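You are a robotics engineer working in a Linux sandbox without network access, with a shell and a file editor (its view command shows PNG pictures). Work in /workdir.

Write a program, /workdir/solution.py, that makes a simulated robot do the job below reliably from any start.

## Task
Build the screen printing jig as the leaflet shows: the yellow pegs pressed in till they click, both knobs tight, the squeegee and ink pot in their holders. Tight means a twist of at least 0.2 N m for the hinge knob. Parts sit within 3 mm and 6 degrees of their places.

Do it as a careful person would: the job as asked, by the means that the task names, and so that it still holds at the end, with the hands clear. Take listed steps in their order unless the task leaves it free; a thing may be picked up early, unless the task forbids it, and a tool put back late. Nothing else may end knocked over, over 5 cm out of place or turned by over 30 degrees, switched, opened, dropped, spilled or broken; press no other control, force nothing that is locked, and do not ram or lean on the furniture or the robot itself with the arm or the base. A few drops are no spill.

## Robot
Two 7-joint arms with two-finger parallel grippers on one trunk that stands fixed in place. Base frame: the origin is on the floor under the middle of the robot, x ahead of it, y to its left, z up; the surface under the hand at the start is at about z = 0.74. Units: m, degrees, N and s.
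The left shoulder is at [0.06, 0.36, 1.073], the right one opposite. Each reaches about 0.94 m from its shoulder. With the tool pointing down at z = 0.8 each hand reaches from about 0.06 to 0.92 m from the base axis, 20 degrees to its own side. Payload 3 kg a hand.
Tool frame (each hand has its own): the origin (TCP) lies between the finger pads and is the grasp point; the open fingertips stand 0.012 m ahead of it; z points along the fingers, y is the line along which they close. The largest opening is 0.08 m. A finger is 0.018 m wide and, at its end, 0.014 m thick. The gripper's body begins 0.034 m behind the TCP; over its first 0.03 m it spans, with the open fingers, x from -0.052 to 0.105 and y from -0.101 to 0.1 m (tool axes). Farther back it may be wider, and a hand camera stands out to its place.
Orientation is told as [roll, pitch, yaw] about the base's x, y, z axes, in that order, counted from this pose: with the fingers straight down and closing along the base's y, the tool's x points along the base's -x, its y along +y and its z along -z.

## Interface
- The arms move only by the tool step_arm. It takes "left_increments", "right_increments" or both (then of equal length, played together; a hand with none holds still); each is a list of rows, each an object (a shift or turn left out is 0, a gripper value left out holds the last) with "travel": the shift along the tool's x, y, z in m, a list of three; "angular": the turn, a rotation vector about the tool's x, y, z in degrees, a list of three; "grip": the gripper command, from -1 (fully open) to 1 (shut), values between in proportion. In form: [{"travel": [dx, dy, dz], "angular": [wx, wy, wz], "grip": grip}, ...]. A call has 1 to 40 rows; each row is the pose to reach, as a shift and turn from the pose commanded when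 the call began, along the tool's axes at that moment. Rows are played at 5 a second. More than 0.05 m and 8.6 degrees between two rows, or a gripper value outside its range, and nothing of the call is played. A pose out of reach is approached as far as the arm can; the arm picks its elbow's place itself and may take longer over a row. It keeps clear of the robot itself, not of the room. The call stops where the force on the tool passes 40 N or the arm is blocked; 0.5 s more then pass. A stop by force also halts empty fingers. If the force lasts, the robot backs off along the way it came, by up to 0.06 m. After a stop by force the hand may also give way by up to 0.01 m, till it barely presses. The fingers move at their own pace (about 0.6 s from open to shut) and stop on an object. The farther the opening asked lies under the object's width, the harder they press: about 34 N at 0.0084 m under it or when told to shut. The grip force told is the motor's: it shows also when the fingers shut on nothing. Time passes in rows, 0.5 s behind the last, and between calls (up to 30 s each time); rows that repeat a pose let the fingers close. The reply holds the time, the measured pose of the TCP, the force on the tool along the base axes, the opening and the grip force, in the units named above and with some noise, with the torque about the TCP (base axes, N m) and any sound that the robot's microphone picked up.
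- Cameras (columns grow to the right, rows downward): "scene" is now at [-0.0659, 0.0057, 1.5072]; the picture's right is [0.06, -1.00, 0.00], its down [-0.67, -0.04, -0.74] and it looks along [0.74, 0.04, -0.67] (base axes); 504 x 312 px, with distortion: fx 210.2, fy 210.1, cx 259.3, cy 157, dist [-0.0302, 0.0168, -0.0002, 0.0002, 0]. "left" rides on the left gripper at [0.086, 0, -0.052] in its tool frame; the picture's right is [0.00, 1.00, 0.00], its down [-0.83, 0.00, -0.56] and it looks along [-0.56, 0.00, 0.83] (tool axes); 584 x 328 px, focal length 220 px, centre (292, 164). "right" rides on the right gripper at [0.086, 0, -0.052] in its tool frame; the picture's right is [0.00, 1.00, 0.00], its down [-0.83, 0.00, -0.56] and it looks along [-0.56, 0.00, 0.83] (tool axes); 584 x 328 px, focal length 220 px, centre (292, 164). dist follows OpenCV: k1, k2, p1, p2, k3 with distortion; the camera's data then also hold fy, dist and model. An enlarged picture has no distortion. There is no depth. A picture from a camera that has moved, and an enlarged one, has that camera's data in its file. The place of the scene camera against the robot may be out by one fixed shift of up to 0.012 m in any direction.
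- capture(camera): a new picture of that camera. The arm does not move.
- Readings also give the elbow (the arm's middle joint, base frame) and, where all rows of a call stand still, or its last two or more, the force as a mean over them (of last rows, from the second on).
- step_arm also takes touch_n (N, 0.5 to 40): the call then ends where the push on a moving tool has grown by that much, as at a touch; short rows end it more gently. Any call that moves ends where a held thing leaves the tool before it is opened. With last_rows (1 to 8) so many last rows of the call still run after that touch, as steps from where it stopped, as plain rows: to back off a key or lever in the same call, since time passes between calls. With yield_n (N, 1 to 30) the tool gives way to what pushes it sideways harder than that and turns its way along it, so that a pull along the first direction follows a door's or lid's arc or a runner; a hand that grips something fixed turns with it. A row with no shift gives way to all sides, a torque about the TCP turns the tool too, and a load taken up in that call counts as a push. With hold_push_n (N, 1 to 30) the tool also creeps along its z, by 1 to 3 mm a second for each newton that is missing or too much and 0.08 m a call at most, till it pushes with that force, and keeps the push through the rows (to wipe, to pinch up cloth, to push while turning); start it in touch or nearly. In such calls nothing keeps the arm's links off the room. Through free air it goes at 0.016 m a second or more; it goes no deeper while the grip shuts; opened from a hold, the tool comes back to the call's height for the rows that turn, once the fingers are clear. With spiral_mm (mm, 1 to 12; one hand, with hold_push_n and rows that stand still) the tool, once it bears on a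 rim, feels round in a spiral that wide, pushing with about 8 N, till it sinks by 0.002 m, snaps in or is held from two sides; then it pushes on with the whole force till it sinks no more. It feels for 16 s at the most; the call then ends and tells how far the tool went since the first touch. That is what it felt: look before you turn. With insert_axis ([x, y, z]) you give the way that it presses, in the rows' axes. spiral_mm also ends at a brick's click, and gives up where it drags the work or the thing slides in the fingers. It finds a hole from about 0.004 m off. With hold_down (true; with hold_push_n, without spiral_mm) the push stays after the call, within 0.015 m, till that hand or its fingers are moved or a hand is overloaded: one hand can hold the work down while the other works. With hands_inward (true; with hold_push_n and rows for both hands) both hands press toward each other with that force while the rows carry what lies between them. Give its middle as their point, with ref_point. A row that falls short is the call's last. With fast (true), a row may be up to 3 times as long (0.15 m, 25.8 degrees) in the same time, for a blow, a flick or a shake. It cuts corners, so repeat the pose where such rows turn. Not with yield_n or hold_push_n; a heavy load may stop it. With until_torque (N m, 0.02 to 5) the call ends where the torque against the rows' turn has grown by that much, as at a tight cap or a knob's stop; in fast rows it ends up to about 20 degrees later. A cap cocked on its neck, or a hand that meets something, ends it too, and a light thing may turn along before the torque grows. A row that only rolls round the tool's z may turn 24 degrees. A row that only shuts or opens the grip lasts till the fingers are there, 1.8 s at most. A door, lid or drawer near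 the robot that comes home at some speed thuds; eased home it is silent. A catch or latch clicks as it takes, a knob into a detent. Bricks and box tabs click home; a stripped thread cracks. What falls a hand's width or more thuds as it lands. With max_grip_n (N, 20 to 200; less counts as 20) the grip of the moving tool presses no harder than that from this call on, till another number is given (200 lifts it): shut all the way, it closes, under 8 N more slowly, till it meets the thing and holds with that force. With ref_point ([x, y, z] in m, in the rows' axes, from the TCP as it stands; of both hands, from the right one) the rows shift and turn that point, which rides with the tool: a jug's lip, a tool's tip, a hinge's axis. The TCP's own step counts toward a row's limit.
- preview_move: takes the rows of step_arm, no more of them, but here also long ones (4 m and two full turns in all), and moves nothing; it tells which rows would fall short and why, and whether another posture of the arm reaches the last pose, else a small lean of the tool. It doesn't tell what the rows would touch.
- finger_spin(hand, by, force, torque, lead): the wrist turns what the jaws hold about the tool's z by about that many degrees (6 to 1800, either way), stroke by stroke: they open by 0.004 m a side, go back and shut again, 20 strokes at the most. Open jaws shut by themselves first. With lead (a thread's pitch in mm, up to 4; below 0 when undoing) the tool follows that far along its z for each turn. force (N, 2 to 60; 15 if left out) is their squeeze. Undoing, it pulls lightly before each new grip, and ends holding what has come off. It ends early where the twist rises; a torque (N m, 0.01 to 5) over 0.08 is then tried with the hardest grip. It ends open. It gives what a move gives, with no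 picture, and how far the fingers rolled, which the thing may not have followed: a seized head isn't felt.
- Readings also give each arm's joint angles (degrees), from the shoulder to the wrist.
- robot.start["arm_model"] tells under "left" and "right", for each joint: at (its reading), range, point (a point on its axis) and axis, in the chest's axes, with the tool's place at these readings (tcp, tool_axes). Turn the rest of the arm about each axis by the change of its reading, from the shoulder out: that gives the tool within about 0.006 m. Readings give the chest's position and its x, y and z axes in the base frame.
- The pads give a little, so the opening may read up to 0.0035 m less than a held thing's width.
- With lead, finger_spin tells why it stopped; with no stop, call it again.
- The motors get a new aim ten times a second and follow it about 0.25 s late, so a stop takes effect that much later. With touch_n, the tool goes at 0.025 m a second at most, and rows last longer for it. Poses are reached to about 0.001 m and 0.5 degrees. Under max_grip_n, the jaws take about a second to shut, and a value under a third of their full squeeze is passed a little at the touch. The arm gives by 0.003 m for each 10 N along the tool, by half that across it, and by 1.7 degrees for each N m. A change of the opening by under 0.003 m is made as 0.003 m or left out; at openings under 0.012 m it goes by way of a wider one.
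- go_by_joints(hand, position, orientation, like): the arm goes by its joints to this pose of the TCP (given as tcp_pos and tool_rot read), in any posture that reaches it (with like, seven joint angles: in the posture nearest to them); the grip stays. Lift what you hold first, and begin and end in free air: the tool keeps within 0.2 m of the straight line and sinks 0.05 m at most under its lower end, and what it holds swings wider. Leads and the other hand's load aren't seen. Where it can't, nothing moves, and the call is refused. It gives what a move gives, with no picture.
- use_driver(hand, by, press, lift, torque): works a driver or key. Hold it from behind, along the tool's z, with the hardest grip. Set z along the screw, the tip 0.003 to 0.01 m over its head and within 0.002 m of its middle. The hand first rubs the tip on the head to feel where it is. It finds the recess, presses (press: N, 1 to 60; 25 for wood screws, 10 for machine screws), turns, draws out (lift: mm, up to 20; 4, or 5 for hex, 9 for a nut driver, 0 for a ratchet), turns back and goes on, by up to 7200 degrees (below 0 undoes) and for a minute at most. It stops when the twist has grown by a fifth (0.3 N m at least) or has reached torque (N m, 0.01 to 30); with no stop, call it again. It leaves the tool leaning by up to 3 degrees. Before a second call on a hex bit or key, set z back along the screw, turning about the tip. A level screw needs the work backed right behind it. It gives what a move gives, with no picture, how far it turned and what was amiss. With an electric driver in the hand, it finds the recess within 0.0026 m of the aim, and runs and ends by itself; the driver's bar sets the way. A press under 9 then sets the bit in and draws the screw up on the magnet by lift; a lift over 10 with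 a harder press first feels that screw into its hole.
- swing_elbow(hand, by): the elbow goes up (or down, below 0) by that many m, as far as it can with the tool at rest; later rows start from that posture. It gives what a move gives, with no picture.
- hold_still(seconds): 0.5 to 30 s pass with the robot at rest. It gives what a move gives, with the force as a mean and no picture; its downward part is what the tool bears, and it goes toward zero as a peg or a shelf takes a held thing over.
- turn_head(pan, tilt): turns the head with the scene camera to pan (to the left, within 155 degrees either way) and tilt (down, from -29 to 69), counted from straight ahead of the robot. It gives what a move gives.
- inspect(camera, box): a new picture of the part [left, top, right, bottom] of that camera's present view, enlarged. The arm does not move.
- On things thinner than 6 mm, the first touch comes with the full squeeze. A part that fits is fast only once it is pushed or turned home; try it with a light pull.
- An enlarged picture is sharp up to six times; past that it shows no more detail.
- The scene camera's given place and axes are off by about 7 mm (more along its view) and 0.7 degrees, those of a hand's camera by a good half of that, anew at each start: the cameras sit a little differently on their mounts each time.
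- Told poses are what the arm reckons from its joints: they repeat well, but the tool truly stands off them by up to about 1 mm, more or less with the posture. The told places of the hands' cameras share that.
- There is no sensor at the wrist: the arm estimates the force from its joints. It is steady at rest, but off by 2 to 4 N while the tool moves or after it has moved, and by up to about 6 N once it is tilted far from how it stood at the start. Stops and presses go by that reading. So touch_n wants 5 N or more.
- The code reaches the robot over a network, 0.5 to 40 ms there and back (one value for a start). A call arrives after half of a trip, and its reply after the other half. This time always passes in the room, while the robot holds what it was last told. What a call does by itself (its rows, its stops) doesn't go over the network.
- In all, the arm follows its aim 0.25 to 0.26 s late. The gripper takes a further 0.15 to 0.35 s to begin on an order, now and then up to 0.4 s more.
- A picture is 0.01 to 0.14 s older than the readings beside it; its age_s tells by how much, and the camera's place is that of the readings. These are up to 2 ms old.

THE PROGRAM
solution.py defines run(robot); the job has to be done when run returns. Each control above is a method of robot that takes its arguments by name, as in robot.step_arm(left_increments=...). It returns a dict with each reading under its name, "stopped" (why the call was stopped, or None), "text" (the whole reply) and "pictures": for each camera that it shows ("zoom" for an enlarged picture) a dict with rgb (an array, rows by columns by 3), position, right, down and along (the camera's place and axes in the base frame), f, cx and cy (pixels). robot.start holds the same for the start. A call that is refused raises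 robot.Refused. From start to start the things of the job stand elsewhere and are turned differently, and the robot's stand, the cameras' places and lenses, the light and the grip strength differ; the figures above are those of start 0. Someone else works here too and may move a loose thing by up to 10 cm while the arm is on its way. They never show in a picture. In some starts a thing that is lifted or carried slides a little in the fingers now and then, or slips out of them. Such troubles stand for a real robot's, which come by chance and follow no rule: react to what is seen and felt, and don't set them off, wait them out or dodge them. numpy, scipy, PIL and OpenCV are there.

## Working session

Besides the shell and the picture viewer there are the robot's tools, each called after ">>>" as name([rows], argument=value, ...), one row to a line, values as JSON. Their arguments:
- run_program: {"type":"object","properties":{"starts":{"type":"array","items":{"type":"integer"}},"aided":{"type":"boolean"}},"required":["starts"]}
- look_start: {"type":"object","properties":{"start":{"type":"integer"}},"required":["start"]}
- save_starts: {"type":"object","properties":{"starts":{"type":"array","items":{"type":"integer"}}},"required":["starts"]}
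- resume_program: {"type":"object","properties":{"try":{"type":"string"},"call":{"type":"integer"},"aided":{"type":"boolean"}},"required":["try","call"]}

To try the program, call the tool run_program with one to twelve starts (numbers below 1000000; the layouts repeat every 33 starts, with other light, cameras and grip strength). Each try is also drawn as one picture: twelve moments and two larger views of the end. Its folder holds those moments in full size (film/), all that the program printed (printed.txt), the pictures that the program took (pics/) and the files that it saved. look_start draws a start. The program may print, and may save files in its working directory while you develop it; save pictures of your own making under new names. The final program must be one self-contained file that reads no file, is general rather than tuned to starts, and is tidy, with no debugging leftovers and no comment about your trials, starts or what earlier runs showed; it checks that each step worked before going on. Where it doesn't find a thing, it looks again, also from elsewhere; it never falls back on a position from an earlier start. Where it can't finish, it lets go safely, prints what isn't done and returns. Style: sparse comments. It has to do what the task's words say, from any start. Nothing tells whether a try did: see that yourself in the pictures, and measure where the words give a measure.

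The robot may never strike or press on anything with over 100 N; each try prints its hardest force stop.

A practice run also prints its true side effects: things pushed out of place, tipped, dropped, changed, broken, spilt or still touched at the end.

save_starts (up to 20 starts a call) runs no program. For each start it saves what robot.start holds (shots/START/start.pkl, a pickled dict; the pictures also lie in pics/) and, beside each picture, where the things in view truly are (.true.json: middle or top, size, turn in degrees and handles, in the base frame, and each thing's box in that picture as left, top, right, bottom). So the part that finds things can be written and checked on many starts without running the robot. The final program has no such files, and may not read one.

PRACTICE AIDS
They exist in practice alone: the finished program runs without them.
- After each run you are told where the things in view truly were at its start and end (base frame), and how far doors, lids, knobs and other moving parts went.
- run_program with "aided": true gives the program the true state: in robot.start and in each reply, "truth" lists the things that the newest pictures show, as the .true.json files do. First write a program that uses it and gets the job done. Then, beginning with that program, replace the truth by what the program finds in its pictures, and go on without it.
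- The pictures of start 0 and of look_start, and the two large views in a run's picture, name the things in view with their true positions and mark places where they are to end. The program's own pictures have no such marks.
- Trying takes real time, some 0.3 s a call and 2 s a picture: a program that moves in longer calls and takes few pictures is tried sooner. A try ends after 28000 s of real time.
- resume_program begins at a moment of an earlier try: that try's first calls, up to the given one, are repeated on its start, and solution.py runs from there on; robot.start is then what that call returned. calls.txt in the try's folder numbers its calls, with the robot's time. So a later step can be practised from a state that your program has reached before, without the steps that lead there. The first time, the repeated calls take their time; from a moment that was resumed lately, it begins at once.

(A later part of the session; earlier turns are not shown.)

```bash
cd /workdir && sed -n 1,345p src/60_job.py
```

```text
# ---------------------------------------------------------------- handling parts

class Handling(Bench):
    def placings(self, kind, seat, relief):
        places = self.base.pose @ seat.pose @ kind.likenesses
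        return {arm: Access(arm, grasps_of(kind), places, relief, GAPS_TO_LEAVE, seat.drop) for arm in self.arms}

    def plan(self, thing, seat=None):
        relief = self.relief(thing)
        return plan_for(thing, self.arms, relief, seat and self.placings(thing.kind, seat, relief))

    def grip(self, arm, kind, pose, grasp, width):
        """Shuts the fingers on a part at a pose. They square and centre it as the planned grasp has it."""
        tool = pose.inv() @ arm.pose
        closing = grasp.R[:, 1]
        tool = Pose(tool.p + closing * (closing @ (grasp.p - tool.p)), align(tool.R[:, 1], closing) @ tool.R)
        arm.set_jaws(0)
        if not -4 * MM < arm.width - width < 2.5 * MM:
            raise Setback(f"the fingers did not get the {kind.name}")
        arm.load = Load(kind, tool.inv(), arm.width)

    def pick(self, thing, plan):
        arm, kind = plan.arm, thing.kind
        tool = plan.place @ plan.grasp
        up = unit(Z - tool.R[:, 1] * tool.R[2, 1])
        top = max(thing.corners[:, 2].max() + 0.03 - tool.p[2], 0.04)
        self.travel(arm, tool.moved(top * up), self.relief(thing).opening(tool, plan.width))
        view = arm.look(thing.corners, margin=0.02)
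        seen = refine([view], kind, plan.place, spread_of((1.5, 1.5, 0.3), 0.5, 2), self.things(thing))
        least, thing.tries = 0.65 * thing.score * 0.75 ** thing.tries, thing.tries + 1
        if seen.score < least or norm(seen.pose @ kind.corners - plan.place @ kind.corners).max() > 4 * MM:
            raise Setback(f"the {kind.name} is not where it was")
        tool = seen.pose @ plan.grasp
        self.mishaps.append(tool)
        if not (arm.feel(tool.moved((top - 0.018) * up), 4 * MM) and arm.feel(tool) or norm(arm.pose.p - tool.p) < 1.5 * MM):
            raise Setback(f"something is in the way of the fingers at the {kind.name}")
        self.grip(arm, kind, seen.pose, plan.grasp, plan.width)
        arm.load.origin = tool
        self.loose.remove(thing)
        arm.rise(0.006, 0.003)
        if not arm.rise(self.lift_needed(arm)):
            raise Setback(f"the {kind.name} does not come up")
        self.mishaps.pop()

    def lift_needed(self, arm):
        points = arm.load.pose @ arm.load.kind.skin
        return max(0.015 - self.relief().clearance(stack([arm.aim]), points, 6)[0], 0.02)

    def look_at_load(self, arm):
        view = arm.look(arm.held.corners, margin=0.008)
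        self.look_in_hand(arm, [view])
        return view

    def let_go(self, arm):
        """Opens a little and lifts the hand off. Returns the part as it was left."""
        thing, width = arm.held, arm.load.width + MM
        arm.load = None
        arm.set_jaws(min(self.relief().opening(arm.pose, round(width, 3)), width + 0.01))
        self.loose.append(thing)
        arm.rise(max(thing.corners[:, 2].max() + 0.03 - arm.aim.p[2], 0.04), 0.008)
        return thing

    def hand_over(self, giver, seat):
        """Passes the load to the other hand, in a grasp that suits the seat."""
        taker, kind, relief = self.other(giver), giver.load.kind, self.relief()
        grasps = grasps_of(kind)
        self.look_at_load(giver)
        near = Beside(grasps, giver.load.pose.inv(), round(giver.load.width + MM, 3))
        for index, _ in islice(ranked(grasps, self.placings(kind, seat, relief)[taker], near), 6):
            grasp, width = grasps.poses[index], grasps.widths[index]
            meeting = self.meeting(giver, taker, giver.load.pose @ grasp, relief)
            if meeting:
                break
        else:
            raise Setback(f"the hands can't pass the {kind.name}")
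        self.travel(giver, meeting)
        view = self.look_at_load(giver)
        back = Pose((0, 0, -0.045))
        try:
            self.travel_beside(taker, giver.held.pose @ grasp @ back, min(width + 0.01, WIDE_OPEN))
            giver.check_load()
            hands = [Thing(part, arm.pose) for arm in self.arms for part in (fingers(round(arm.width, 4)), BODY)]
            self.look_in_hand(giver, [view, taker.look(giver.held.corners, margin=0.01)], hands)
            pose = giver.held.pose
            if not taker.feel(pose @ grasp, 3 * MM) and norm(taker.pose.p - (pose @ grasp).p) > 2 * MM:
                raise Setback(f"the hands met over the {kind.name}")
            self.grip(taker, kind, pose, grasp, width)
        except Setback:
            self.withdraw(taker, width)
            raise
        width, giver.load = giver.load.width, None
        self.withdraw(giver, width)
        taker.check_load()
        return taker

    def withdraw(self, arm, width):
        """Opens a hand and takes it away from the other."""
        arm.set_jaws(width + 0.01)
        arm.move(arm.aim @ Pose((0, 0, -0.03)), step=0.006)
        arm.move(arm.aim @ Pose((0, 0, -0.06)))
        self.park(arm)

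    def travel_beside(self, arm, target, opening):
        """Brings a hand to a pose near the other hand, from its own side."""
        self.travel(arm, target.moved((0, 0.08 * arm.sign, 0.04)), opening, alone=False)
        if not arm.move(target, step=0.02):
            raise Setback(f"the {arm.side} arm was stopped on its way")

    def meeting(self, giver, taker, between, relief):
        """A pose of the giving hand at which the other can take up its pose relative to it."""
        a, b = Z, between.R[:, 2]
        across = unit(a - b) * -giver.sign
        up = unit(np.cross(np.cross(across, 1e-3 * X - a - b), across))
        frame = np.array([np.cross(across, up), across, up])
        turns = [turn(Z, yaw) @ turn(X, pitch) @ turn(Y, roll) @ frame
                 for yaw in (0, -20, 20) for pitch in (0, -8, 8) for roll in range(-180, 180, 20)]
        middle = np.mean([tray.pose.p for tray in self.trays.values()], axis=0)
        tools = Pose(np.tile([min(middle[0] - 0.07, 0.68), 0, self.table], (len(turns), 1)), turns)
        points = np.vstack([BODY_POINTS, between @ BODY_POINTS, giver.load.pose @ giver.load.kind.skin])
        tools = tools.moved(np.outer(np.maximum(0.03 - relief.clearance(tools, points, 12), 0.09), Z))
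        cost = giver.effort(tools, 100) + taker.effort(tools @ between, 100)
        return next((tools[k] for k in np.argsort(cost)[:3] if np.isfinite(cost[k]) and giver.can_reach(tools[k])), None)

    def poses_to_leave(self, arm, places, relief, drop=0.0):
        """The tool's poses that put its load at the places, and their costs."""
        tools = places @ arm.load.pose.inv()
        cost = arm.effort(tools, 52)
        fit = np.isfinite(cost)
        cost[fit] += relief.crowding(tools[fit], round(arm.load.width + MM, 3), GAPS_TO_LEAVE, drop)
        return tools, cost

    def free_places(self, arm, relief, count, shun):
        """Some different places on the trays where the hand can lay its load, with their costs."""
        kind, level = arm.load.kind, self.table + TRAY_HEIGHT
        spots = np.vstack([tray.pose @ lattice((-0.135, -0.12, 0), (0.11, 0.12, 0), 0.025) for tray in self.trays.values()])
        turns = [turn(Z, yaw) @ lie @ turn(Z, spin) for yaw in range(0, 360, 20) for lie in kind.lies
                 for spin in (0, 90, 180, 270) if spin % (kind.period or 90) == 0 and (spin == 0 or abs(lie[2, 2]) < 0.5)]
        turns = [R for R in turns if (R @ arm.load.pose.R[2])[2] < -0.6]
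        places = stack([Pose(spot - R @ kind.middle - ((kind.corners - kind.middle) @ R[2]).min() * Z, R)
                        for spot in spots[relief.height(spots, 12) < level + MM] for R in turns] or [arm.held.pose])
        places = places[np.isfinite(arm.effort(places @ arm.load.pose.inv(), 52))]
        places = places[relief.clearance(places, kind.skin, 6) > -MM]
        places = places[relief.height(places @ kind.corners[::3]).min(1) > level - MM]
        tools = places @ arm.load.pose.inv()
        cost = (arm.effort(tools, 52) + 4 * norm(tools.p - arm.aim.p) + 6 * np.abs(places.p[:, 1])
                + sum(relief.clearance(places, kind.skin, margin) < -MM for margin in (14, 24)))
        if shun:
            cost += 20 * ramp(norm(places @ kind.middle[None] - shun.middle)[:, 0], kind.radius + 0.12, 0)
        options = []
        for k in np.argsort(cost):
            if len(options) < count and not any(
                    norm(places.p[k] - place.p) < 0.12 and norm(rotvec(places.R[k].T @ place.R)) < 50 for _, place in options):
                if np.isfinite(self.poses_to_leave(arm, places[k:k + 1], relief, 1.5 * MM)[1][0]):
                    options.append((cost[k], places[k]))
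        return options

    def set_down(self, arm, seat=None, shun=None):
        """Lays the load on a free place on a tray; if a seat is given, one from which it can be taken there."""
        kind, relief = arm.load.kind, self.relief()
        options = self.free_places(arm, relief, 12 if seat else 1, shun)
        if not options and arm.load.origin:
            options = [(0, arm.load.origin @ arm.load.pose)]
        if not options:
            raise Setback(f"there is no room to set the {kind.name} down")
        if seat:
            placings = self.placings(kind, seat, relief)
            options = [(0.3 * cost + prospect(Thing(kind, place), self.arms, relief, placings), place) for cost, place in options]
        place = min(options, key=lambda option: option[0])[1]
        self.travel(arm, (place @ arm.load.pose.inv()).raised(0.03))
        with suppress(Setback):
            self.look_at_load(arm)
        self.lay(arm, place @ arm.load.pose.inv())

    def lay(self, arm, tool):
        if arm.feel(tool.raised(0.005), 3 * MM):
            arm.feel(tool.raised(-0.003), 0.7 * MM, 5)
        self.let_go(arm)

    def pushers(self, thing, way, opening):
        """Tool poses with the fingertips just behind a thing, for pushing it a level way without wedging it down."""
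        points = thing.pose @ thing.kind.skin
        ahead = points[np.abs((points - thing.middle) @ np.cross(Z, way)) < opening / 2 + 0.015]
        rear, low = (ahead @ way).min(), points[:, 2].min() + 2.5 * MM
        top = ahead[ahead @ way < rear + 4 * MM, 2].max()
        spot = thing.middle + way * (rear - thing.middle @ way - 0.017)
        axes = [tool_axes(heading(way) + yaw, (0, lean)) for yaw in (0, 180) for lean in range(-20, 21, 5)]
        tools = stack([Pose(spot - FINGER_LENGTH * R[:, 2] - 0.012 * way * max(R[:, 2] @ -way, 0), R)
                       for R in axes if 0.018 * (R[:, 2] @ way) < max(top - low - MM, MM)])
        return tools.moved(np.outer(low - (tools @ finger_points(opening, 0))[:, :, 2].min(1), Z))

    def push(self, arm, tool, stroke, opening, force=20):
        """Sets the fingertips down at a pose, and moves them by a level stroke. Returns how far they went."""
        self.travel(arm, tool.raised(0.05), opening)
        if not arm.feel(tool, 3 * MM):
            raise Setback("something is in the way of the fingers")
        arm.feel(tool.moved(stroke), 4 * MM, force)
        moved = arm.pose.p - tool.p
        arm.move(arm.aim.moved(-0.008 * unit(stroke)), step=0.004)
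        arm.rise(0.05)
        return moved

    def roll(self, arm, tool, stroke):
        """Rolls a round part under the shut fingertips."""
        self.travel(arm, tool.raised(0.04), 0)
        if arm.feel(tool.raised(0.006), 3 * MM) and not arm.feel(tool.raised(-0.004), 0.6 * MM, 5):
            arm.move(arm.aim.raised(-MM), arm.aim.moved(stroke - MM * Z), step=2 * MM)
        arm.rise(0.004, MM)
        arm.rise(0.05)

    def shoves(self, thing, placings):
        """Ways to push or roll a part elsewhere: cost, deed and the part's expected shift."""
        relief, whole, kind = self.relief(thing), self.relief(), thing.kind
        opening = round(float(np.clip(kind.radius - 0.02, 0, 0.05)), 3)

        def options(deed, tools, stroke, shift, opening, *arguments):
            places = thing.pose.moved(np.outer(np.linspace(0.3, 1, 6), shift))
            places = Pose(places.p, [places.R] * 6)
            if relief.clearance(places, kind.skin, 0).min() > -3 * MM and relief.height(places[-1] @ kind.middle, 0) > self.table + MM:
                cost = whole.crowding(tools.raised(MM), opening, (0,))
                cost += np.mean([relief.crowding(tools.moved(share * stroke), opening, (0,)) for share in np.linspace(0.2, 1, 5)], 0)
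                arm = min(self.arms, key=lambda arm: (cost + arm.effort(tools)).min())
                cost += arm.effort(tools)
                if np.isfinite(cost.min()):
                    yield (cost.min() + prospect(Thing(kind, places[-1]), self.arms, relief, placings),
                           partial(deed, arm, tools[cost.argmin()], stroke, *arguments), shift)

        for way in turn(Z, heading(thing.pose.R[:, 0 if kind.period else 2]) + np.arange(0, 360, 45)) @ X:
            for length in (0.025, 0.055):
                yield from options(self.push, self.pushers(thing, way, opening), way * (length + 0.008), way * length, opening, opening)
        if kind.period == 0 and abs(thing.pose.R[2, 2]) < 0.3:
            top = np.r_[(thing.pose @ kind.core.mean(0))[:2], thing.corners[:, 2].max() + FINGER_LENGTH]
            for way in np.outer((1, -1), unit(np.cross(Z, thing.pose.R[:, 2]))):
                tools = stack([Pose(top - 0.007 * way, tool_axes(heading(way) + yaw)) for yaw in (-90, 90)])
                yield from options(self.roll, tools, 0.028 * way, 0.014 * way, 0)


# ---------------------------------------------------------------- the job

class Job(Handling):
    def line_up(self, arm, seat):
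        """From just above the seat, the tool's pose that has the load in it."""
        kind = arm.load.kind
        for _ in range(3):
            tools, cost = self.poses_to_leave(arm, self.base.pose @ seat.pose @ kind.likenesses, self.relief(), seat.drop + MM)
            if np.isinf(cost.min()):
                return None
            cost += norm(rotvec(arm.aim.R.T @ tools.R)) / 400
            self.travel(arm, tools[cost.argmin()].raised(seat.entry + 0.018))
            views = [arm.look(np.vstack([arm.held.corners, self.base.pose @ seat.pose @ kind.corners]), margin=0.008),
                     arm.look(self.base.corners)]
            self.look_in_hand(arm, views[:1])
            self.follow_base(views, [arm.held])
            tools = self.base.pose @ seat.pose @ kind.likenesses @ arm.load.pose.inv()
            tool = tools[norm(rotvec(arm.aim.R.T @ tools.R)).argmin()]
            if norm((tool.p - arm.aim.p)[:2]) < 0.008 and norm(rotvec(arm.aim.R.T @ tool.R)) < 5:
                return tool
        return None

    def insert(self, arm, seat, tool):
        """Lowers the load into its seat. Returns whether it is far enough in to be let go."""
        def left():
            return arm.pose.p[2] - tool.p[2]

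        room = self.relief().headroom(stack([tool]), round(arm.load.width + MM, 3), GAPS_TO_LEAVE[0])[0]
        end = -np.clip(room, -seat.drop - MM, 2 * MM)
        if arm.load.kind is SQUEEGEE:
            return self.dip(arm, tool, seat.entry, end)
        arm.move(tool.raised(seat.entry + 0.007), step=0.004)
        arm.feel(tool.raised(end), MM, 6)
        if left() > seat.entry - 1.4 * MM:
            self.clicked = arm.grope()
        if left() > seat.entry - 1.2 * MM:
            return False
        if arm.load.kind in PUSH_FITS:
            self.clicked = self.clicked or arm.press(min(FIRM_PUSH, 0.8 * arm.read("finger_force")), tool.p[2] - 3 * MM)
        elif left() > max(end, 0) + 1.5 * MM:
            arm.press(LIGHT_PUSH, tool.p[2] + end, 4 * MM)
        return True

    def dip(self, arm, tool, rim, end):
        """Leads the blade into its slot by one corner, and draws that to the slot's end so that the other can't catch."""
        def tilted(way, tilt, height, ahead=0.0, aside=0.0):
            across = np.cross(Z, way)
            return tool.turned(turn(across, tilt), blade.p + 0.035 * way).moved(height * Z + ahead * way + aside * across)

        blade, inside = tool @ arm.load.pose, rim - 5 * MM
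        way = min((blade.R[:, 0], -blade.R[:, 0]), key=lambda way: arm.effort(tilted(way, 8, rim), 60))
        for aside in (0, 1.2 * MM, -1.2 * MM):
            arm.move(tilted(way, 8, rim + 6 * MM, -2.5 * MM, aside), step=0.004)
            if arm.feel(tilted(way, 8, inside, -2.5 * MM, aside), MM, 6):
                arm.move(*(tilted(way, tilt, inside, ahead * MM, aside) for tilt, ahead in ((8, 2), (0, 2), (0, 0))), step=MM)
                arm.feel(tilted(way, 0, end, 0, aside), MM, 8)
                return arm.pose.p[2] < tool.p[2] + end + 4 * MM
        return False

    def seat(self, arm, seat):
        """Puts the load in its seat. Returns False if this grasp does not allow that."""
        self.clicked = False
        for _ in range(3):
            tool = self.line_up(arm, seat)
            if not tool:
                return False
            if self.insert(arm, seat, tool):
                self.secure(arm, self.let_go(arm), seat)
                return True
            arm.rise(tool.p[2] + seat.entry + 0.018 - arm.aim.p[2], 0.004)
        return False

    def place_of(self, thing, seat):
        places = self.base.pose @ seat.pose @ thing.kind.likenesses
        return places[norm(rotvec(thing.pose.R.T @ places.R)).argmin()]

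    def shown_at(self, views, kind, place, others):
        """Whether the views show a part at a place."""
        seen = refine(views, kind, place, spread_of((0.7, 0.7, 2), 1.5, 1.5), others)
        return seen.score > 0.4 and norm(seen.middle - place @ kind.middle) < 2.2 * MM and angle(seen.pose.R[:, 2], Z) < 5

    def sits(self, arm, thing, seat, sunk=0.0):
        """Whether a new look, or else one from another side, shows a part in its seat."""
        kind = thing.kind
        views = [arm.look(self.place_of(thing, seat) @ kind.corners, margin=0.025), arm.look(self.base.corners)]
        self.follow_base(views)
        place = self.place_of(thing, seat).raised(-sunk)
        if self.shown_at(views[:1], kind, place, self.jig(seat)):
            return True
        views = [self.view_from(arm, place @ kind.middle, kind.radius + 0.04, 0.17 + kind.radius * 0.7, side_on, 25)
                 for side_on in (-50, 50)]
        return self.shown_at(views, kind, place, self.jig(seat))

    def press_home(self, thing, seat):
        """Presses on a part's top with shut fingers. Returns the arm."""
        kind, place = thing.kind, self.place_of(thing, seat)
        above = kind.skin[norm(kind.skin[:, :2]) < 0.012]
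        spot = place @ (above[:, 2].max() * Z)
        tools = stack([Pose(spot - FINGER_LENGTH * R[:, 2], R)
                       for yaw in range(0, 360, 15) for lean in (0, 10, 20) for R in [tool_axes(yaw, (0, lean))]])
        crowding = self.relief(thing).crowding(tools.raised(2 * MM), 0, (0,))
        cost, arm = min(((arm.effort(tools) + crowding, arm) for arm in self.arms), key=lambda option: option[0].min())
        if np.isinf(cost.min()):
            raise Setback(f"the {kind.name} can't be pressed home")
        tool = tools[cost.argmin()]
        self.travel(arm, tool.raised(seat.entry + 0.02), 0)
        if not arm.feel(tool.raised(-2 * MM), 1.5 * MM, 6):
```

```bash
cd /workdir && sed -n 345,636p src/60_job.py
```

```text
        if not arm.feel(tool.raised(-2 * MM), 1.5 * MM, 6):
            self.clicked |= arm.press(FIRM_PUSH if kind in PUSH_FITS else LIGHT_PUSH) or arm.pose.p[2] < tool.p[2] + 0.5 * MM
        arm.rise(0.04)
        arm.set_jaws(WIDE_OPEN)
        return arm

    def secure(self, arm, thing, seat):
        """Counts a part as mounted once it is home, pressing it there if need be."""
        kind = thing.kind
        if kind is PEG and not self.clicked or not self.sits(arm, thing, seat):
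            arm = self.press_home(thing, seat)
            if kind is PEG and not self.clicked or not self.sits(arm, thing, seat):
                raise Setback(f"the {kind.name} is not home in its seat")
        self.mount(thing, seat)

    def mount(self, thing, seat):
        self.loose.remove(thing)
        self.mounted[seat] = thing.kind, self.base.pose.inv() @ self.place_of(thing, seat)

    def deliver(self, arm, seat, route):
        if route == "hand over":
            arm = self.hand_over(arm, seat)
        if route == "set down":
            self.set_down(arm, seat)
        elif not self.seat(arm, seat):
            self.set_down(arm, seat)
            self.look_at_base(arm)

    def unload(self, arm):
        """Puts down what a hand still holds."""
        for _ in range(2):
            if arm.holding:
                with suppress(*TROUBLES):
                    arm.rise(self.lift_needed(arm))
                    self.set_down(arm)
        if arm.holding:
            with suppress(Setback):
                arm.feel(arm.aim.raised(self.table - arm.held.corners[:, 2].min()))
                self.let_go(arm)

    def recover(self):
        """Empties the hands and lifts them clear."""
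        for arm in self.arms:
            arm.aim = arm.pose
        for arm in self.arms:
            self.unload(arm)
            if arm.load:
                self.last_seen[arm.load.kind], arm.load = arm.held.middle, None
            if arm.aim.p[2] < self.table + 0.12:
                arm.set_jaws(max(arm.width + 0.008, 0.02))
                arm.rise(0.05, 0.008)
        if self.trays:
            with suppress(*TROUBLES):
                self.look_at_base(self.nearer(self.base.pose.p))

    def persist(self, action, *arguments, tries=8):
        """Repeats an action after setbacks."""
        for left in range(tries, 0, -1):
            try:
                return action(*arguments)
            except TROUBLES as trouble:
                print(f"Setback: {trouble}.")
                self.recover()
                if left == 1:
                    raise

    def free_seats(self, kind):
        return [seat for seat in STEPS[kind] if seat not in self.mounted]

    def next_pair(self, kind):
        """A loose part of the kind and a free seat for it."""
        def distance(thing, seat):
            return norm(self.base.pose @ seat.pose.p - self.nearer(thing.middle).shoulder)

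        seats = self.free_seats(kind)
        if self.missing(kind) and (kind in self.last_seen or not any(thing.kind is kind for thing in self.loose)):
            self.search(kind, self.last_seen.pop(kind, None))
        things = sorted((thing for thing in self.loose if thing.kind is kind), key=lambda thing: not self.over_base(thing))
        if kind is PEG:
            return min(things, key=lambda thing: min(self.plan(thing, seats[0]).cost, 99) - 99 * self.over_base(thing)), seats[0]
        order = min((seats, seats[::-1]), key=lambda order: sum(distance(*pair) ** 4 for pair in zip(things, order)))
        return things[0], order[0]

    def over_base(self, thing, shift=0.0):
        """Whether a thing lies on the base, or in its way if that is slid nearer by a shift."""
        return any((np.abs(self.base.pose.inv() @ (thing.middle + d * X))[:2] < (0.125, 0.12)).all() for d in np.linspace(0, shift, 3))

    def seat_under(self, thing):
        """The free seat that a part is in, or on its way into."""
        for seat in self.free_seats(thing.kind):
            error = self.place_of(thing, seat).inv() @ thing.pose
            if norm(error.p[:2]) < 2.5 * MM and error.p[2] < seat.entry - MM and norm(rotvec(error.R)[:2]) < 15:
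                return seat
        return None

    def confirm(self, thing):
        seen = self.examine(thing)
        if not seen:
            self.last_seen[thing.kind] = thing.middle
            raise Setback(f"the {thing.kind.name} has gone from its place")
        return seen

    def mount_one(self, kind):
        thing, seat = self.next_pair(kind)
        thing = self.confirm(thing)
        entered = self.seat_under(thing)
        if entered and kind is KNOB:
            return self.mount(thing, entered)
        if entered and (kind is PEG or entered not in self.pressed):
            self.pressed.add(entered)
            self.clicked = False
            return self.secure(self.nearer(thing.middle), thing, entered)
        self.pressed.clear()
        plan = self.plan(thing, seat)
        if not plan.route:
            return self.make_room(thing, seat)
        self.pick(thing, plan)
        self.deliver(plan.arm, seat, plan.route)

    def put_aside(self, thing, shun):
        """Takes a part out of another thing's way."""
        thing = self.confirm(thing)
        plan = self.plan(thing)
        if not plan.route:
            return self.make_room(thing, None)
        self.pick(thing, plan)
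        self.set_down(plan.arm, None, shun)

    def make_room(self, thing, seat):
        """Helps a part that can't be grasped, by moving it or a neighbour."""
        placings = seat and self.placings(thing.kind, seat, self.relief(thing))
        options = list(self.shoves(thing, placings))
        for other in self.loose:
            if other is not thing and norm(other.middle - thing.middle) < other.kind.radius + 0.12:
                cost = prospect(thing, self.arms, self.relief(thing, other), placings)
                if cost < 30:
                    options.append((cost + 0.5 * self.plan(other).cost, partial(self.put_aside, other, thing), np.zeros(3)))
        cost, deed, shift = min(options, key=lambda option: option[0], default=(np.inf, None, None))
        if np.isinf(cost):
            raise Setback(f"the {thing.kind.name} can't be grasped")
        deed()
        thing.pose = thing.pose.moved(shift)

    def knob_stretch(self, base):
        return max(min(arm.stretch(Pose(base @ seat.pose.p + 0.01 * Z, DOWN)) for arm in self.arms) for seat in STEPS[KNOB])

    def draw_base_near(self, overhang):
        """Pulls the base by a pin till upright hands reach both knobs, or it stands out so far over the table's edge."""
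        edge = np.median([self.home.p[0] + 0.01, *(tray.pose.p[0] for tray in self.trays.values())]) - TRAY_TO_EDGE
        pulls = np.arange(0, max(self.base.corners[:, 0].min() - edge + overhang, MM), 2 * MM)
        pull = next((pull for pull in pulls if self.knob_stretch(self.base.pose.moved(-pull * X)) < 0.69), pulls[-1])
        for _ in range(6):
            for thing in [thing for thing in self.loose if self.over_base(thing, pull)][:1]:
                self.put_aside(thing, self.base)
        if pull < 0.012:
            return
        tools = stack([Pose(pin - R @ (FINGER_LENGTH * Z) + (MM + 0.009 * np.sin(np.radians(abs(lean)))) * Z, R)
                       for pin in self.base.pose @ PINS for yaw in (-90, 90) for lean in range(-20, 21, 5)
                       for R in [tool_axes(yaw, (0, lean))]])
        arm, relief = self.nearer(self.base.pose.p), self.relief()
        cost = (arm.effort(tools) + relief.crowding(tools.raised(0.5 * MM), 0.014, (3 * MM,))
                + 40 * np.abs(tools.p[:, 1] - self.base.pose.p[1]) + 4 * tools.p[:, 0])
        if np.isinf(cost.min()):
            raise Setback("the base's pin is out of reach")
        grasp = self.base.pose.inv() @ tools[cost.argmin()]
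        self.travel(arm, (self.base.pose @ grasp).raised(0.05), relief.opening(tools[cost.argmin()].raised(MM), 0.014))
        self.follow_base([arm.look(self.base.corners)])
        if arm.feel((self.base.pose @ grasp).raised(0.012), 4 * MM):
            arm.feel(self.base.pose @ grasp, MM)
        opening, start, before = arm.width, arm.pose.p, self.base.pose.p[0]
        arm.set_jaws(0)
        if abs(arm.width - 0.0075) < 0.003:
            arm.move(arm.aim.moved(-pull * X), step=0.004)
        self.base.pose = self.base.pose.moved((arm.pose.p - start) * (1, 1, 0))
        arm.set_jaws(opening)
        arm.rise(0.05)
        self.look_at_base(arm)
        if before - self.base.pose.p[0] < pull - 0.01:
            raise Setback("the base did not come along")

    def put_base_back(self):
        """Pushes the base back to where it stood, by its near edge."""
        stroke = (self.home.p - self.base.pose.p) * (1, 1, 0)
        if norm(stroke) < 0.02:
            return
        way, arm = unit(stroke), self.nearer(self.base.pose.p)
        tools = self.pushers(self.base, way, WIDE_OPEN)
        cost = (arm.effort(tools) + self.relief().crowding(tools, WIDE_OPEN, (0,))
                + self.relief(self.base).crowding(tools.moved(0.008 * way), WIDE_OPEN, (0,)))
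        if np.isinf(cost.min()):
            raise Setback("there is no room to push the base back")
        moved = self.push(arm, tools[cost.argmin()], stroke + 0.01 * way, WIDE_OPEN, 35)
        self.base.pose = self.base.pose.moved(max(moved @ way - 0.008, 0) * way)
        self.look_at_base(arm)
        if norm(self.home.p - self.base.pose.p) > 0.02:
            raise Setback("the base is not back in its place")

    def tighten(self, seat):
        """Runs a knob down its post till it is tight."""
        grip = self.mounted[seat][1].p + 0.0215 * Z
        arm = self.nearer(self.base.pose @ grip)
        self.travel(arm, arm.upright_at(self.base.pose @ grip).raised(0.04), 0.04)
        self.follow_base([arm.look(self.base.corners)])
        if not arm.feel(arm.upright_at(self.base.pose @ grip)):
            raise Setback("the fingers don't get round the knob")
        for _ in range(4):
            reply = self.link.call("finger_spin", hand=arm.side, by=1080, lead=1, force=30, torque=KNOB_TORQUE)
            arm.aim = arm.pose
            slipped_at = re.search(r"at about ([\d.]+) N m", reply["text"])
            tight = "torque asked" in reply["text"] or bool(slipped_at) and float(slipped_at[1]) > 0.8 * KNOB_TORQUE
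            if tight:
                break
        arm.set_jaws(0.04)
        arm.rise(0.04)
        knob = Thing(KNOB, self.base.pose @ seat.pose)
        if not self.sits(arm, knob, seat, KNOB_TRAVEL):
            self.unmount(seat)
            raise Setback("the knob has not run down its post")
        self.mounted[seat] = KNOB, seat.pose.raised(-KNOB_TRAVEL)
        if not tight:
            raise Setback("the knob is not tight")
        self.tight.add(seat)

    def unmount(self, seat):
        """Counts a part as loose again."""
        kind, pose = self.mounted.pop(seat)
        self.loose.append(Thing(kind, self.base.pose @ pose))

    def check(self):
        """Looks the jig over for parts that have come out of their holders."""
        arm = self.nearer(self.base.pose.p)
        self.look_at_base(arm)
        for seat, (kind, pose) in list(self.mounted.items()):
            if kind in (POT, SQUEEGEE) and not self.sits(arm, Thing(kind, self.base.pose @ pose), seat):
                self.unmount(seat)

    def prepare(self):
        def from_changing_sides(action, *arguments):
            swings = iter((0, 30, -30, 15, -15, 45, -45, 0))
            self.persist(lambda: action(*arguments, next(swings)))

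        from_changing_sides(self.find_base)
        self.home = self.base.pose
        for arm in self.arms[::-1]:
            from_changing_sides(self.stock_up, arm)
        self.persist(self.draw_base_near, 0)

    def work_on(self, kind):
        """Does the next thing that a step of the leaflet needs."""
        for seat in STEPS[KNOB]:
            if seat in self.mounted and seat not in self.tight:
                return self.tighten(seat)
        return self.mount_one(kind)

    def undone(self, kind):
        return sum(seat not in (self.tight if kind is KNOB else self.mounted) for seat in STEPS[kind])

    def step(self, kind):
        if kind is PLATEN and self.undone(kind) and self.knob_stretch(self.base.pose) > 0.697:
            self.persist(self.draw_base_near, SAFE_OVERHANG)
        for _ in range(8 * len(STEPS[kind])):
            if self.undone(kind):
                self.persist(self.work_on, kind)
        if self.undone(kind):
            raise Setback(f"the {kind.name} does not get into its seat")

    def build(self):
        if not self.trays:
            self.prepare()
        for _ in range(2):
            if any(map(self.undone, STEPS)):
                for kind in STEPS:
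                    self.step(kind)
                self.persist(self.put_base_back)
                self.persist(self.check)

    def leave(self):
        for arm in self.arms:
            with suppress(*TROUBLES):
                self.unload(arm)
                self.park(arm)
        undone = [f"{self.undone(kind)} {kind.name}" for kind in STEPS if self.undone(kind)]
        print("Not done: " + ", ".join(undone) + "." if undone else "The jig is built.")


def run(robot):
    job = Job(robot)
    try:
        job.build()
    except TROUBLES as trouble:
        print(f"Stopped: {trouble}.")
    job.leave()
```

```bash
cd /workdir && cat src/30_arm.py
```

```text
# ---------------------------------------------------------------- arms

DOWN = np.diag([-1.0, 1.0, -1.0])
LENS = np.array([0.086, 0, -0.052])
GAZE = unit([-0.43, 0, 0.9])  # middle of the part of a hand camera's view that the fingers leave free
ARM_LENGTH = 0.712
SAG, DRIFT = 0.3 * MM, 0.11 * MM  # how far a newton from below takes the tool up, and away from the shoulder


def tool_axes(yaw, lean=(0, 0)):
    """Fingers down, leant by a level rotation vector, then turned by yaw (degrees)."""
    return turn(Z, yaw) @ from_rotvec([*lean, 0]) @ DOWN


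def tool_yaw(R):
    return np.degrees(np.arctan2(-R[..., 1, 0] - R[..., 0, 1], R[..., 1, 1] - R[..., 0, 0]))


class Link:
    """The robot and its latest readings."""

    def __init__(self, robot):
        self.robot, self.state = robot, dict(robot.start)

    def call(self, name, **arguments):
        try:
            reply = getattr(self.robot, name)(**arguments)
        except self.robot.Refused as refusal:
            raise Setback(f"{name} was refused: {refusal}")
        self.state.update(reply)
        return reply


class Load:
    """A part in the fingers: its kind, its pose in the tool's frame and the opening that it reads."""

    def __init__(self, kind, pose, width):
        self.kind, self.pose, self.width = kind, pose, width
        self.origin = None  # where the tool picked it up


class Arm:
    def __init__(self, link, side):
        self.link, self.side = link, side
        self.sign = 1 if side == "left" else -1
        self.shoulder = np.array(link.state["chest position"]) + [0.06, 0.36 * self.sign, 0]
        self.rest = np.array([0.46, 0.52 * self.sign, 1.02])
        self.aim, self.load = self.pose, None
        self.hindered = self.fell_short = False
        picture = link.robot.start["pictures"][side]
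        self.mount = self.pose.inv() @ camera_pose(picture)
        self.focal, self.centre = picture["f"], np.array([picture["cx"], picture["cy"]])
        self.frame = np.array(picture["rgb"].shape[1::-1])
        self.lens_error, self.balance = Pose(), np.ones(3)

    def read(self, name):
        return np.array(self.link.state[f"{self.side}_{name}"], float)

    @property
    def pose(self):
        R = Rotation.from_euler("xyz", self.read("tool_rot"), degrees=True).as_matrix()
        return Pose(self.read("tcp_pos"), R @ DOWN)

    @property
    def width(self):
        return float(self.read("grip_width"))

    @property
    def held(self):
        return Thing(self.load.kind, self.pose @ self.load.pose)

    @property
    def holding(self):
        return bool(self.load) and self.width > self.load.width - 4 * MM

    @property
    def winding(self):
        """How far the elbow has wandered from straight up."""
        joints = self.read("joint angles")
        return max(abs(joints[2]), abs(wrap(joints[0] + self.bearing(self.aim.p))))

    def stretch(self, pose):
        """Distance from the shoulder to the wrist."""
        z = pose.R[..., 2]
        d = pose.p - 0.207 * z - self.shoulder
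        along = (d * z).sum(-1)
        across = np.sqrt(np.maximum((d * d).sum(-1) - along ** 2, 0))
        return np.hypot(along, across - 0.088)

    def bearing(self, p):
        return heading(p - self.shoulder)

    def twist(self, pose):
        """How far the last joint is from the middle of its range."""
        return wrap(tool_yaw(pose.R) - self.bearing(pose.p) + 45 * self.sign)

    def effort(self, poses, steepest=47):
        """How awkward tool poses are: 0 for an easy one, infinite for one that can't be had."""
        tilt, stretch, twist = angle(poses.R[..., 2], -Z), self.stretch(poses), np.abs(self.twist(poses))
        cost = (tilt / 32) ** 2 + 1.5 * ramp(stretch, 0.68, ARM_LENGTH) ** 2 + 0.7 * ramp(twist, 110, 155) + twist / 2000
        return np.where((tilt < steepest) & (stretch < ARM_LENGTH - 0.003) & (twist < 155), cost, np.inf)

    def within_reach(self, pose, length=ARM_LENGTH):
        inward = unit((self.shoulder - pose.p) * [1, 1, 0])
        for _ in range(4):
            pose = pose.moved(inward * max(self.stretch(pose) - length, 0))
        return pose

    def upright_at(self, point):
        """A tool pose with the wrist in the middle of its range, leant outward only as far as the reach demands."""
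        tool = Pose(point, tool_axes(self.bearing(point) - 45 * self.sign))
        poses = [tool.turned(turn(np.cross(point - self.shoulder, Z), lean), point) for lean in np.arange(0, 6, 0.5)]
        return next((pose for pose in poses if self.stretch(pose) < ARM_LENGTH - 0.008), poses[-1])

    def path(self, poses, step, swing=7.5):
        """Poses in small steps through the given ones, turning the way the wrist allows."""
        def coordinates(pose):
            yaw = tool_yaw(pose.R)
            lean = rotvec(turn(Z, -yaw) @ pose.R @ DOWN)[:2]
            return np.r_[pose.p, self.twist(pose) + self.bearing(pose.p) - 45 * self.sign, lean]

        out = []
        for a, b in zip(poses, poses[1:]):
            length = max(self.stretch(a), self.stretch(b), ARM_LENGTH)
            start = coordinates(a)
            d = coordinates(b) - start
            n = int(np.ceil(max(norm(d[:3]) / step, norm(d[3:]) / swing, 1e-3)))
            for c in start + np.outer(np.arange(1, n + 1) / n, d):
                out.append(self.within_reach(Pose(c[:3], tool_axes(c[3], c[4:])), length))
        return out

    def rows(self, poses):
        rows, last = [], np.zeros(3)
        for pose in poses:
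            change = self.aim.inv() @ pose
            v = rotvec(change.R)
            last = min((v, v - 360 * unit(v)), key=lambda w: norm(w - last))
            rows.append({"travel": change.p.tolist(), "angular": last.tolist()})
        return rows

    def step(self, rows, **options):
        """Plays rows, and keeps the reckoned aim near what the arm reads."""
        start = self.pose.p
        reply = self.link.call("step_arm", **{self.side + "_increments": rows}, **options)
        self.fell_short = "out of reach" in reply["text"]
        self.hindered = bool(reply["stopped"]) or self.fell_short
        pose = self.pose
        if self.hindered or "hold_push_n" in options:
            self.aim = pose
        else:
            trust = ramp(norm(pose.p - start), 0, 0.04)
            self.aim = Pose(self.aim.p + trust * (pose.p - self.aim.p),
                            from_rotvec(0.6 * trust * rotvec(pose.R @ self.aim.R.T)) @ self.aim.R)
        return reply

    def check_load(self):
        if self.load and not self.holding:
            raise Setback(f"the {self.load.kind.name} slipped out")

    def follow(self, poses, opening=None, **options):
        """Plays the poses as rows. Returns whether the tool got through unhindered."""
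        while poses:
            turns = [norm(rotvec(self.aim.R.T @ pose.R)) for pose in poses[:40]]
            count = next((i for i, t in enumerate(turns) if t > 165), len(turns))
            part, poses = poses[:count], poses[count:]
            rows = self.rows(part)
            if opening is not None:
                rows[0]["grip"] = 1 - 2 * opening / WIDE_OPEN
            self.aim = part[-1]
            reply = self.step(rows, **options)
            if self.load and "left the tool" in reply["text"]:
                self.set_jaws(0)
            self.check_load()
            if self.hindered:
                return False
        return True

    def move(self, *targets, step=0.04, **options):
        poses = self.path([self.aim, *targets], step)
        return self.follow(poses + poses[-1:], **options)

    def feel(self, target, step=2 * MM, touch=7):
        """Goes slowly towards a pose till something is in the way. Returns whether nothing was."""
        return self.move(target, step=step, touch_n=touch)

    def rise(self, height, step=0.012):
        return self.move(self.within_reach(self.aim.raised(height)), step=step)

    def press(self, force, floor=0.0, pace=2 * MM):
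        """Pushes straight down till a snap, a force or a height. Returns whether something snapped in."""
        start, inward = self.pose, unit((self.shoulder - self.aim.p) * (1, 1, 0))
        told, aside, snapped = start.p, np.zeros(3), False
        for count in range(30):
            load, at = self.read("ft_force"), self.pose.p
            if snapped or load[2] > force or at[2] < floor or count and self.hindered:
                break
            aside += 0.5 * SAG * beyond(load * (1, 1, 0), 3) - 0.4 * beyond((at - start.p) * (1, 1, 0), 0.7 * MM)
            down = min(np.clip(SAG * (force + 2 - load[2]), MM, pace), at[2] - floor + MM)
            goal = np.r_[start.p[:2], told[2] - down] + aside + inward * DRIFT * (max(load[2], 0) + 2)
            snapped = "snap" in self.step([{"travel": ((goal - told) @ start.R).tolist()}])["text"]
            told = self.pose.p if self.hindered else goal
        self.step([{"travel": ((self.pose.p - told) @ start.R).tolist()}])
        self.aim = self.pose
        self.check_load()
        return snapped

    def grope(self):
        """Feels round for a hole that the load has just missed. Returns whether it snapped in."""
        reply = self.step([{}] * 12, hold_push_n=8, spiral_mm=3.5, insert_axis=(-self.aim.R[2]).tolist())
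        self.check_load()
        return "snap" in reply["text"]

    def unwind(self):
        """Goes by the joints to an easy posture at its place of rest."""
        self.link.call("go_by_joints", hand=self.side, position=self.rest.tolist(), orientation=[0, 0, 0],
                       like=[-self.bearing(self.rest), -15, 0, 143, 0, 52, -self.bearing(self.rest)])
        self.aim = self.pose
        self.check_load()

    def set_jaws(self, opening):
        self.step([{"grip": 1 - 2 * min(opening, WIDE_OPEN) / WIDE_OPEN}])

    def can_reach(self, *targets):
        poses = self.path([self.aim, *targets], 0.2, 25)
        rows = self.rows(poses)
        return "fall short" not in self.link.call("preview_move", **{self.side + "_increments": rows})["text"]

    def vantage(self, point, distance, side_on, slant):
        """A tool pose that shows the point from a side, at a slant from the vertical (degrees)."""
        R = tool_axes(self.bearing(point) - self.sign * side_on, (0, angle(GAZE, Z) - slant))
        return self.within_reach(Pose(point - R @ (LENS + distance * GAZE), R), ARM_LENGTH - 0.01)

    def look(self, points, tiles=1, margin=0.0):
        """An enlarged view that frames the points, pieced together from tiles by tiles pictures."""
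        seen = (self.pose @ self.mount @ self.lens_error).inv() @ points
        pixels = self.centre + self.focal * seen[:, :2] / np.maximum(seen[:, 2:], 0.01)
        border = self.focal * margin / np.maximum(seen[:, 2:], 0.03)
        low, high = np.clip([(pixels - border).min(0), (pixels + border).max(0)], 0, self.frame)
        size = self.frame * np.clip(((high - low) / self.frame).max(), tiles / 5, 1)
        corner = np.clip((low + high - size) / 2, 0, self.frame - size)
        corners = [[corner + size * (i, j) / tiles for i in range(tiles)] for j in range(tiles)]
        return View([[self.link.call("inspect", camera=self.side, box=[*c, *(c + size / tiles)])["pictures"]["zoom"]
                      for c in row] for row in corners], self)
```

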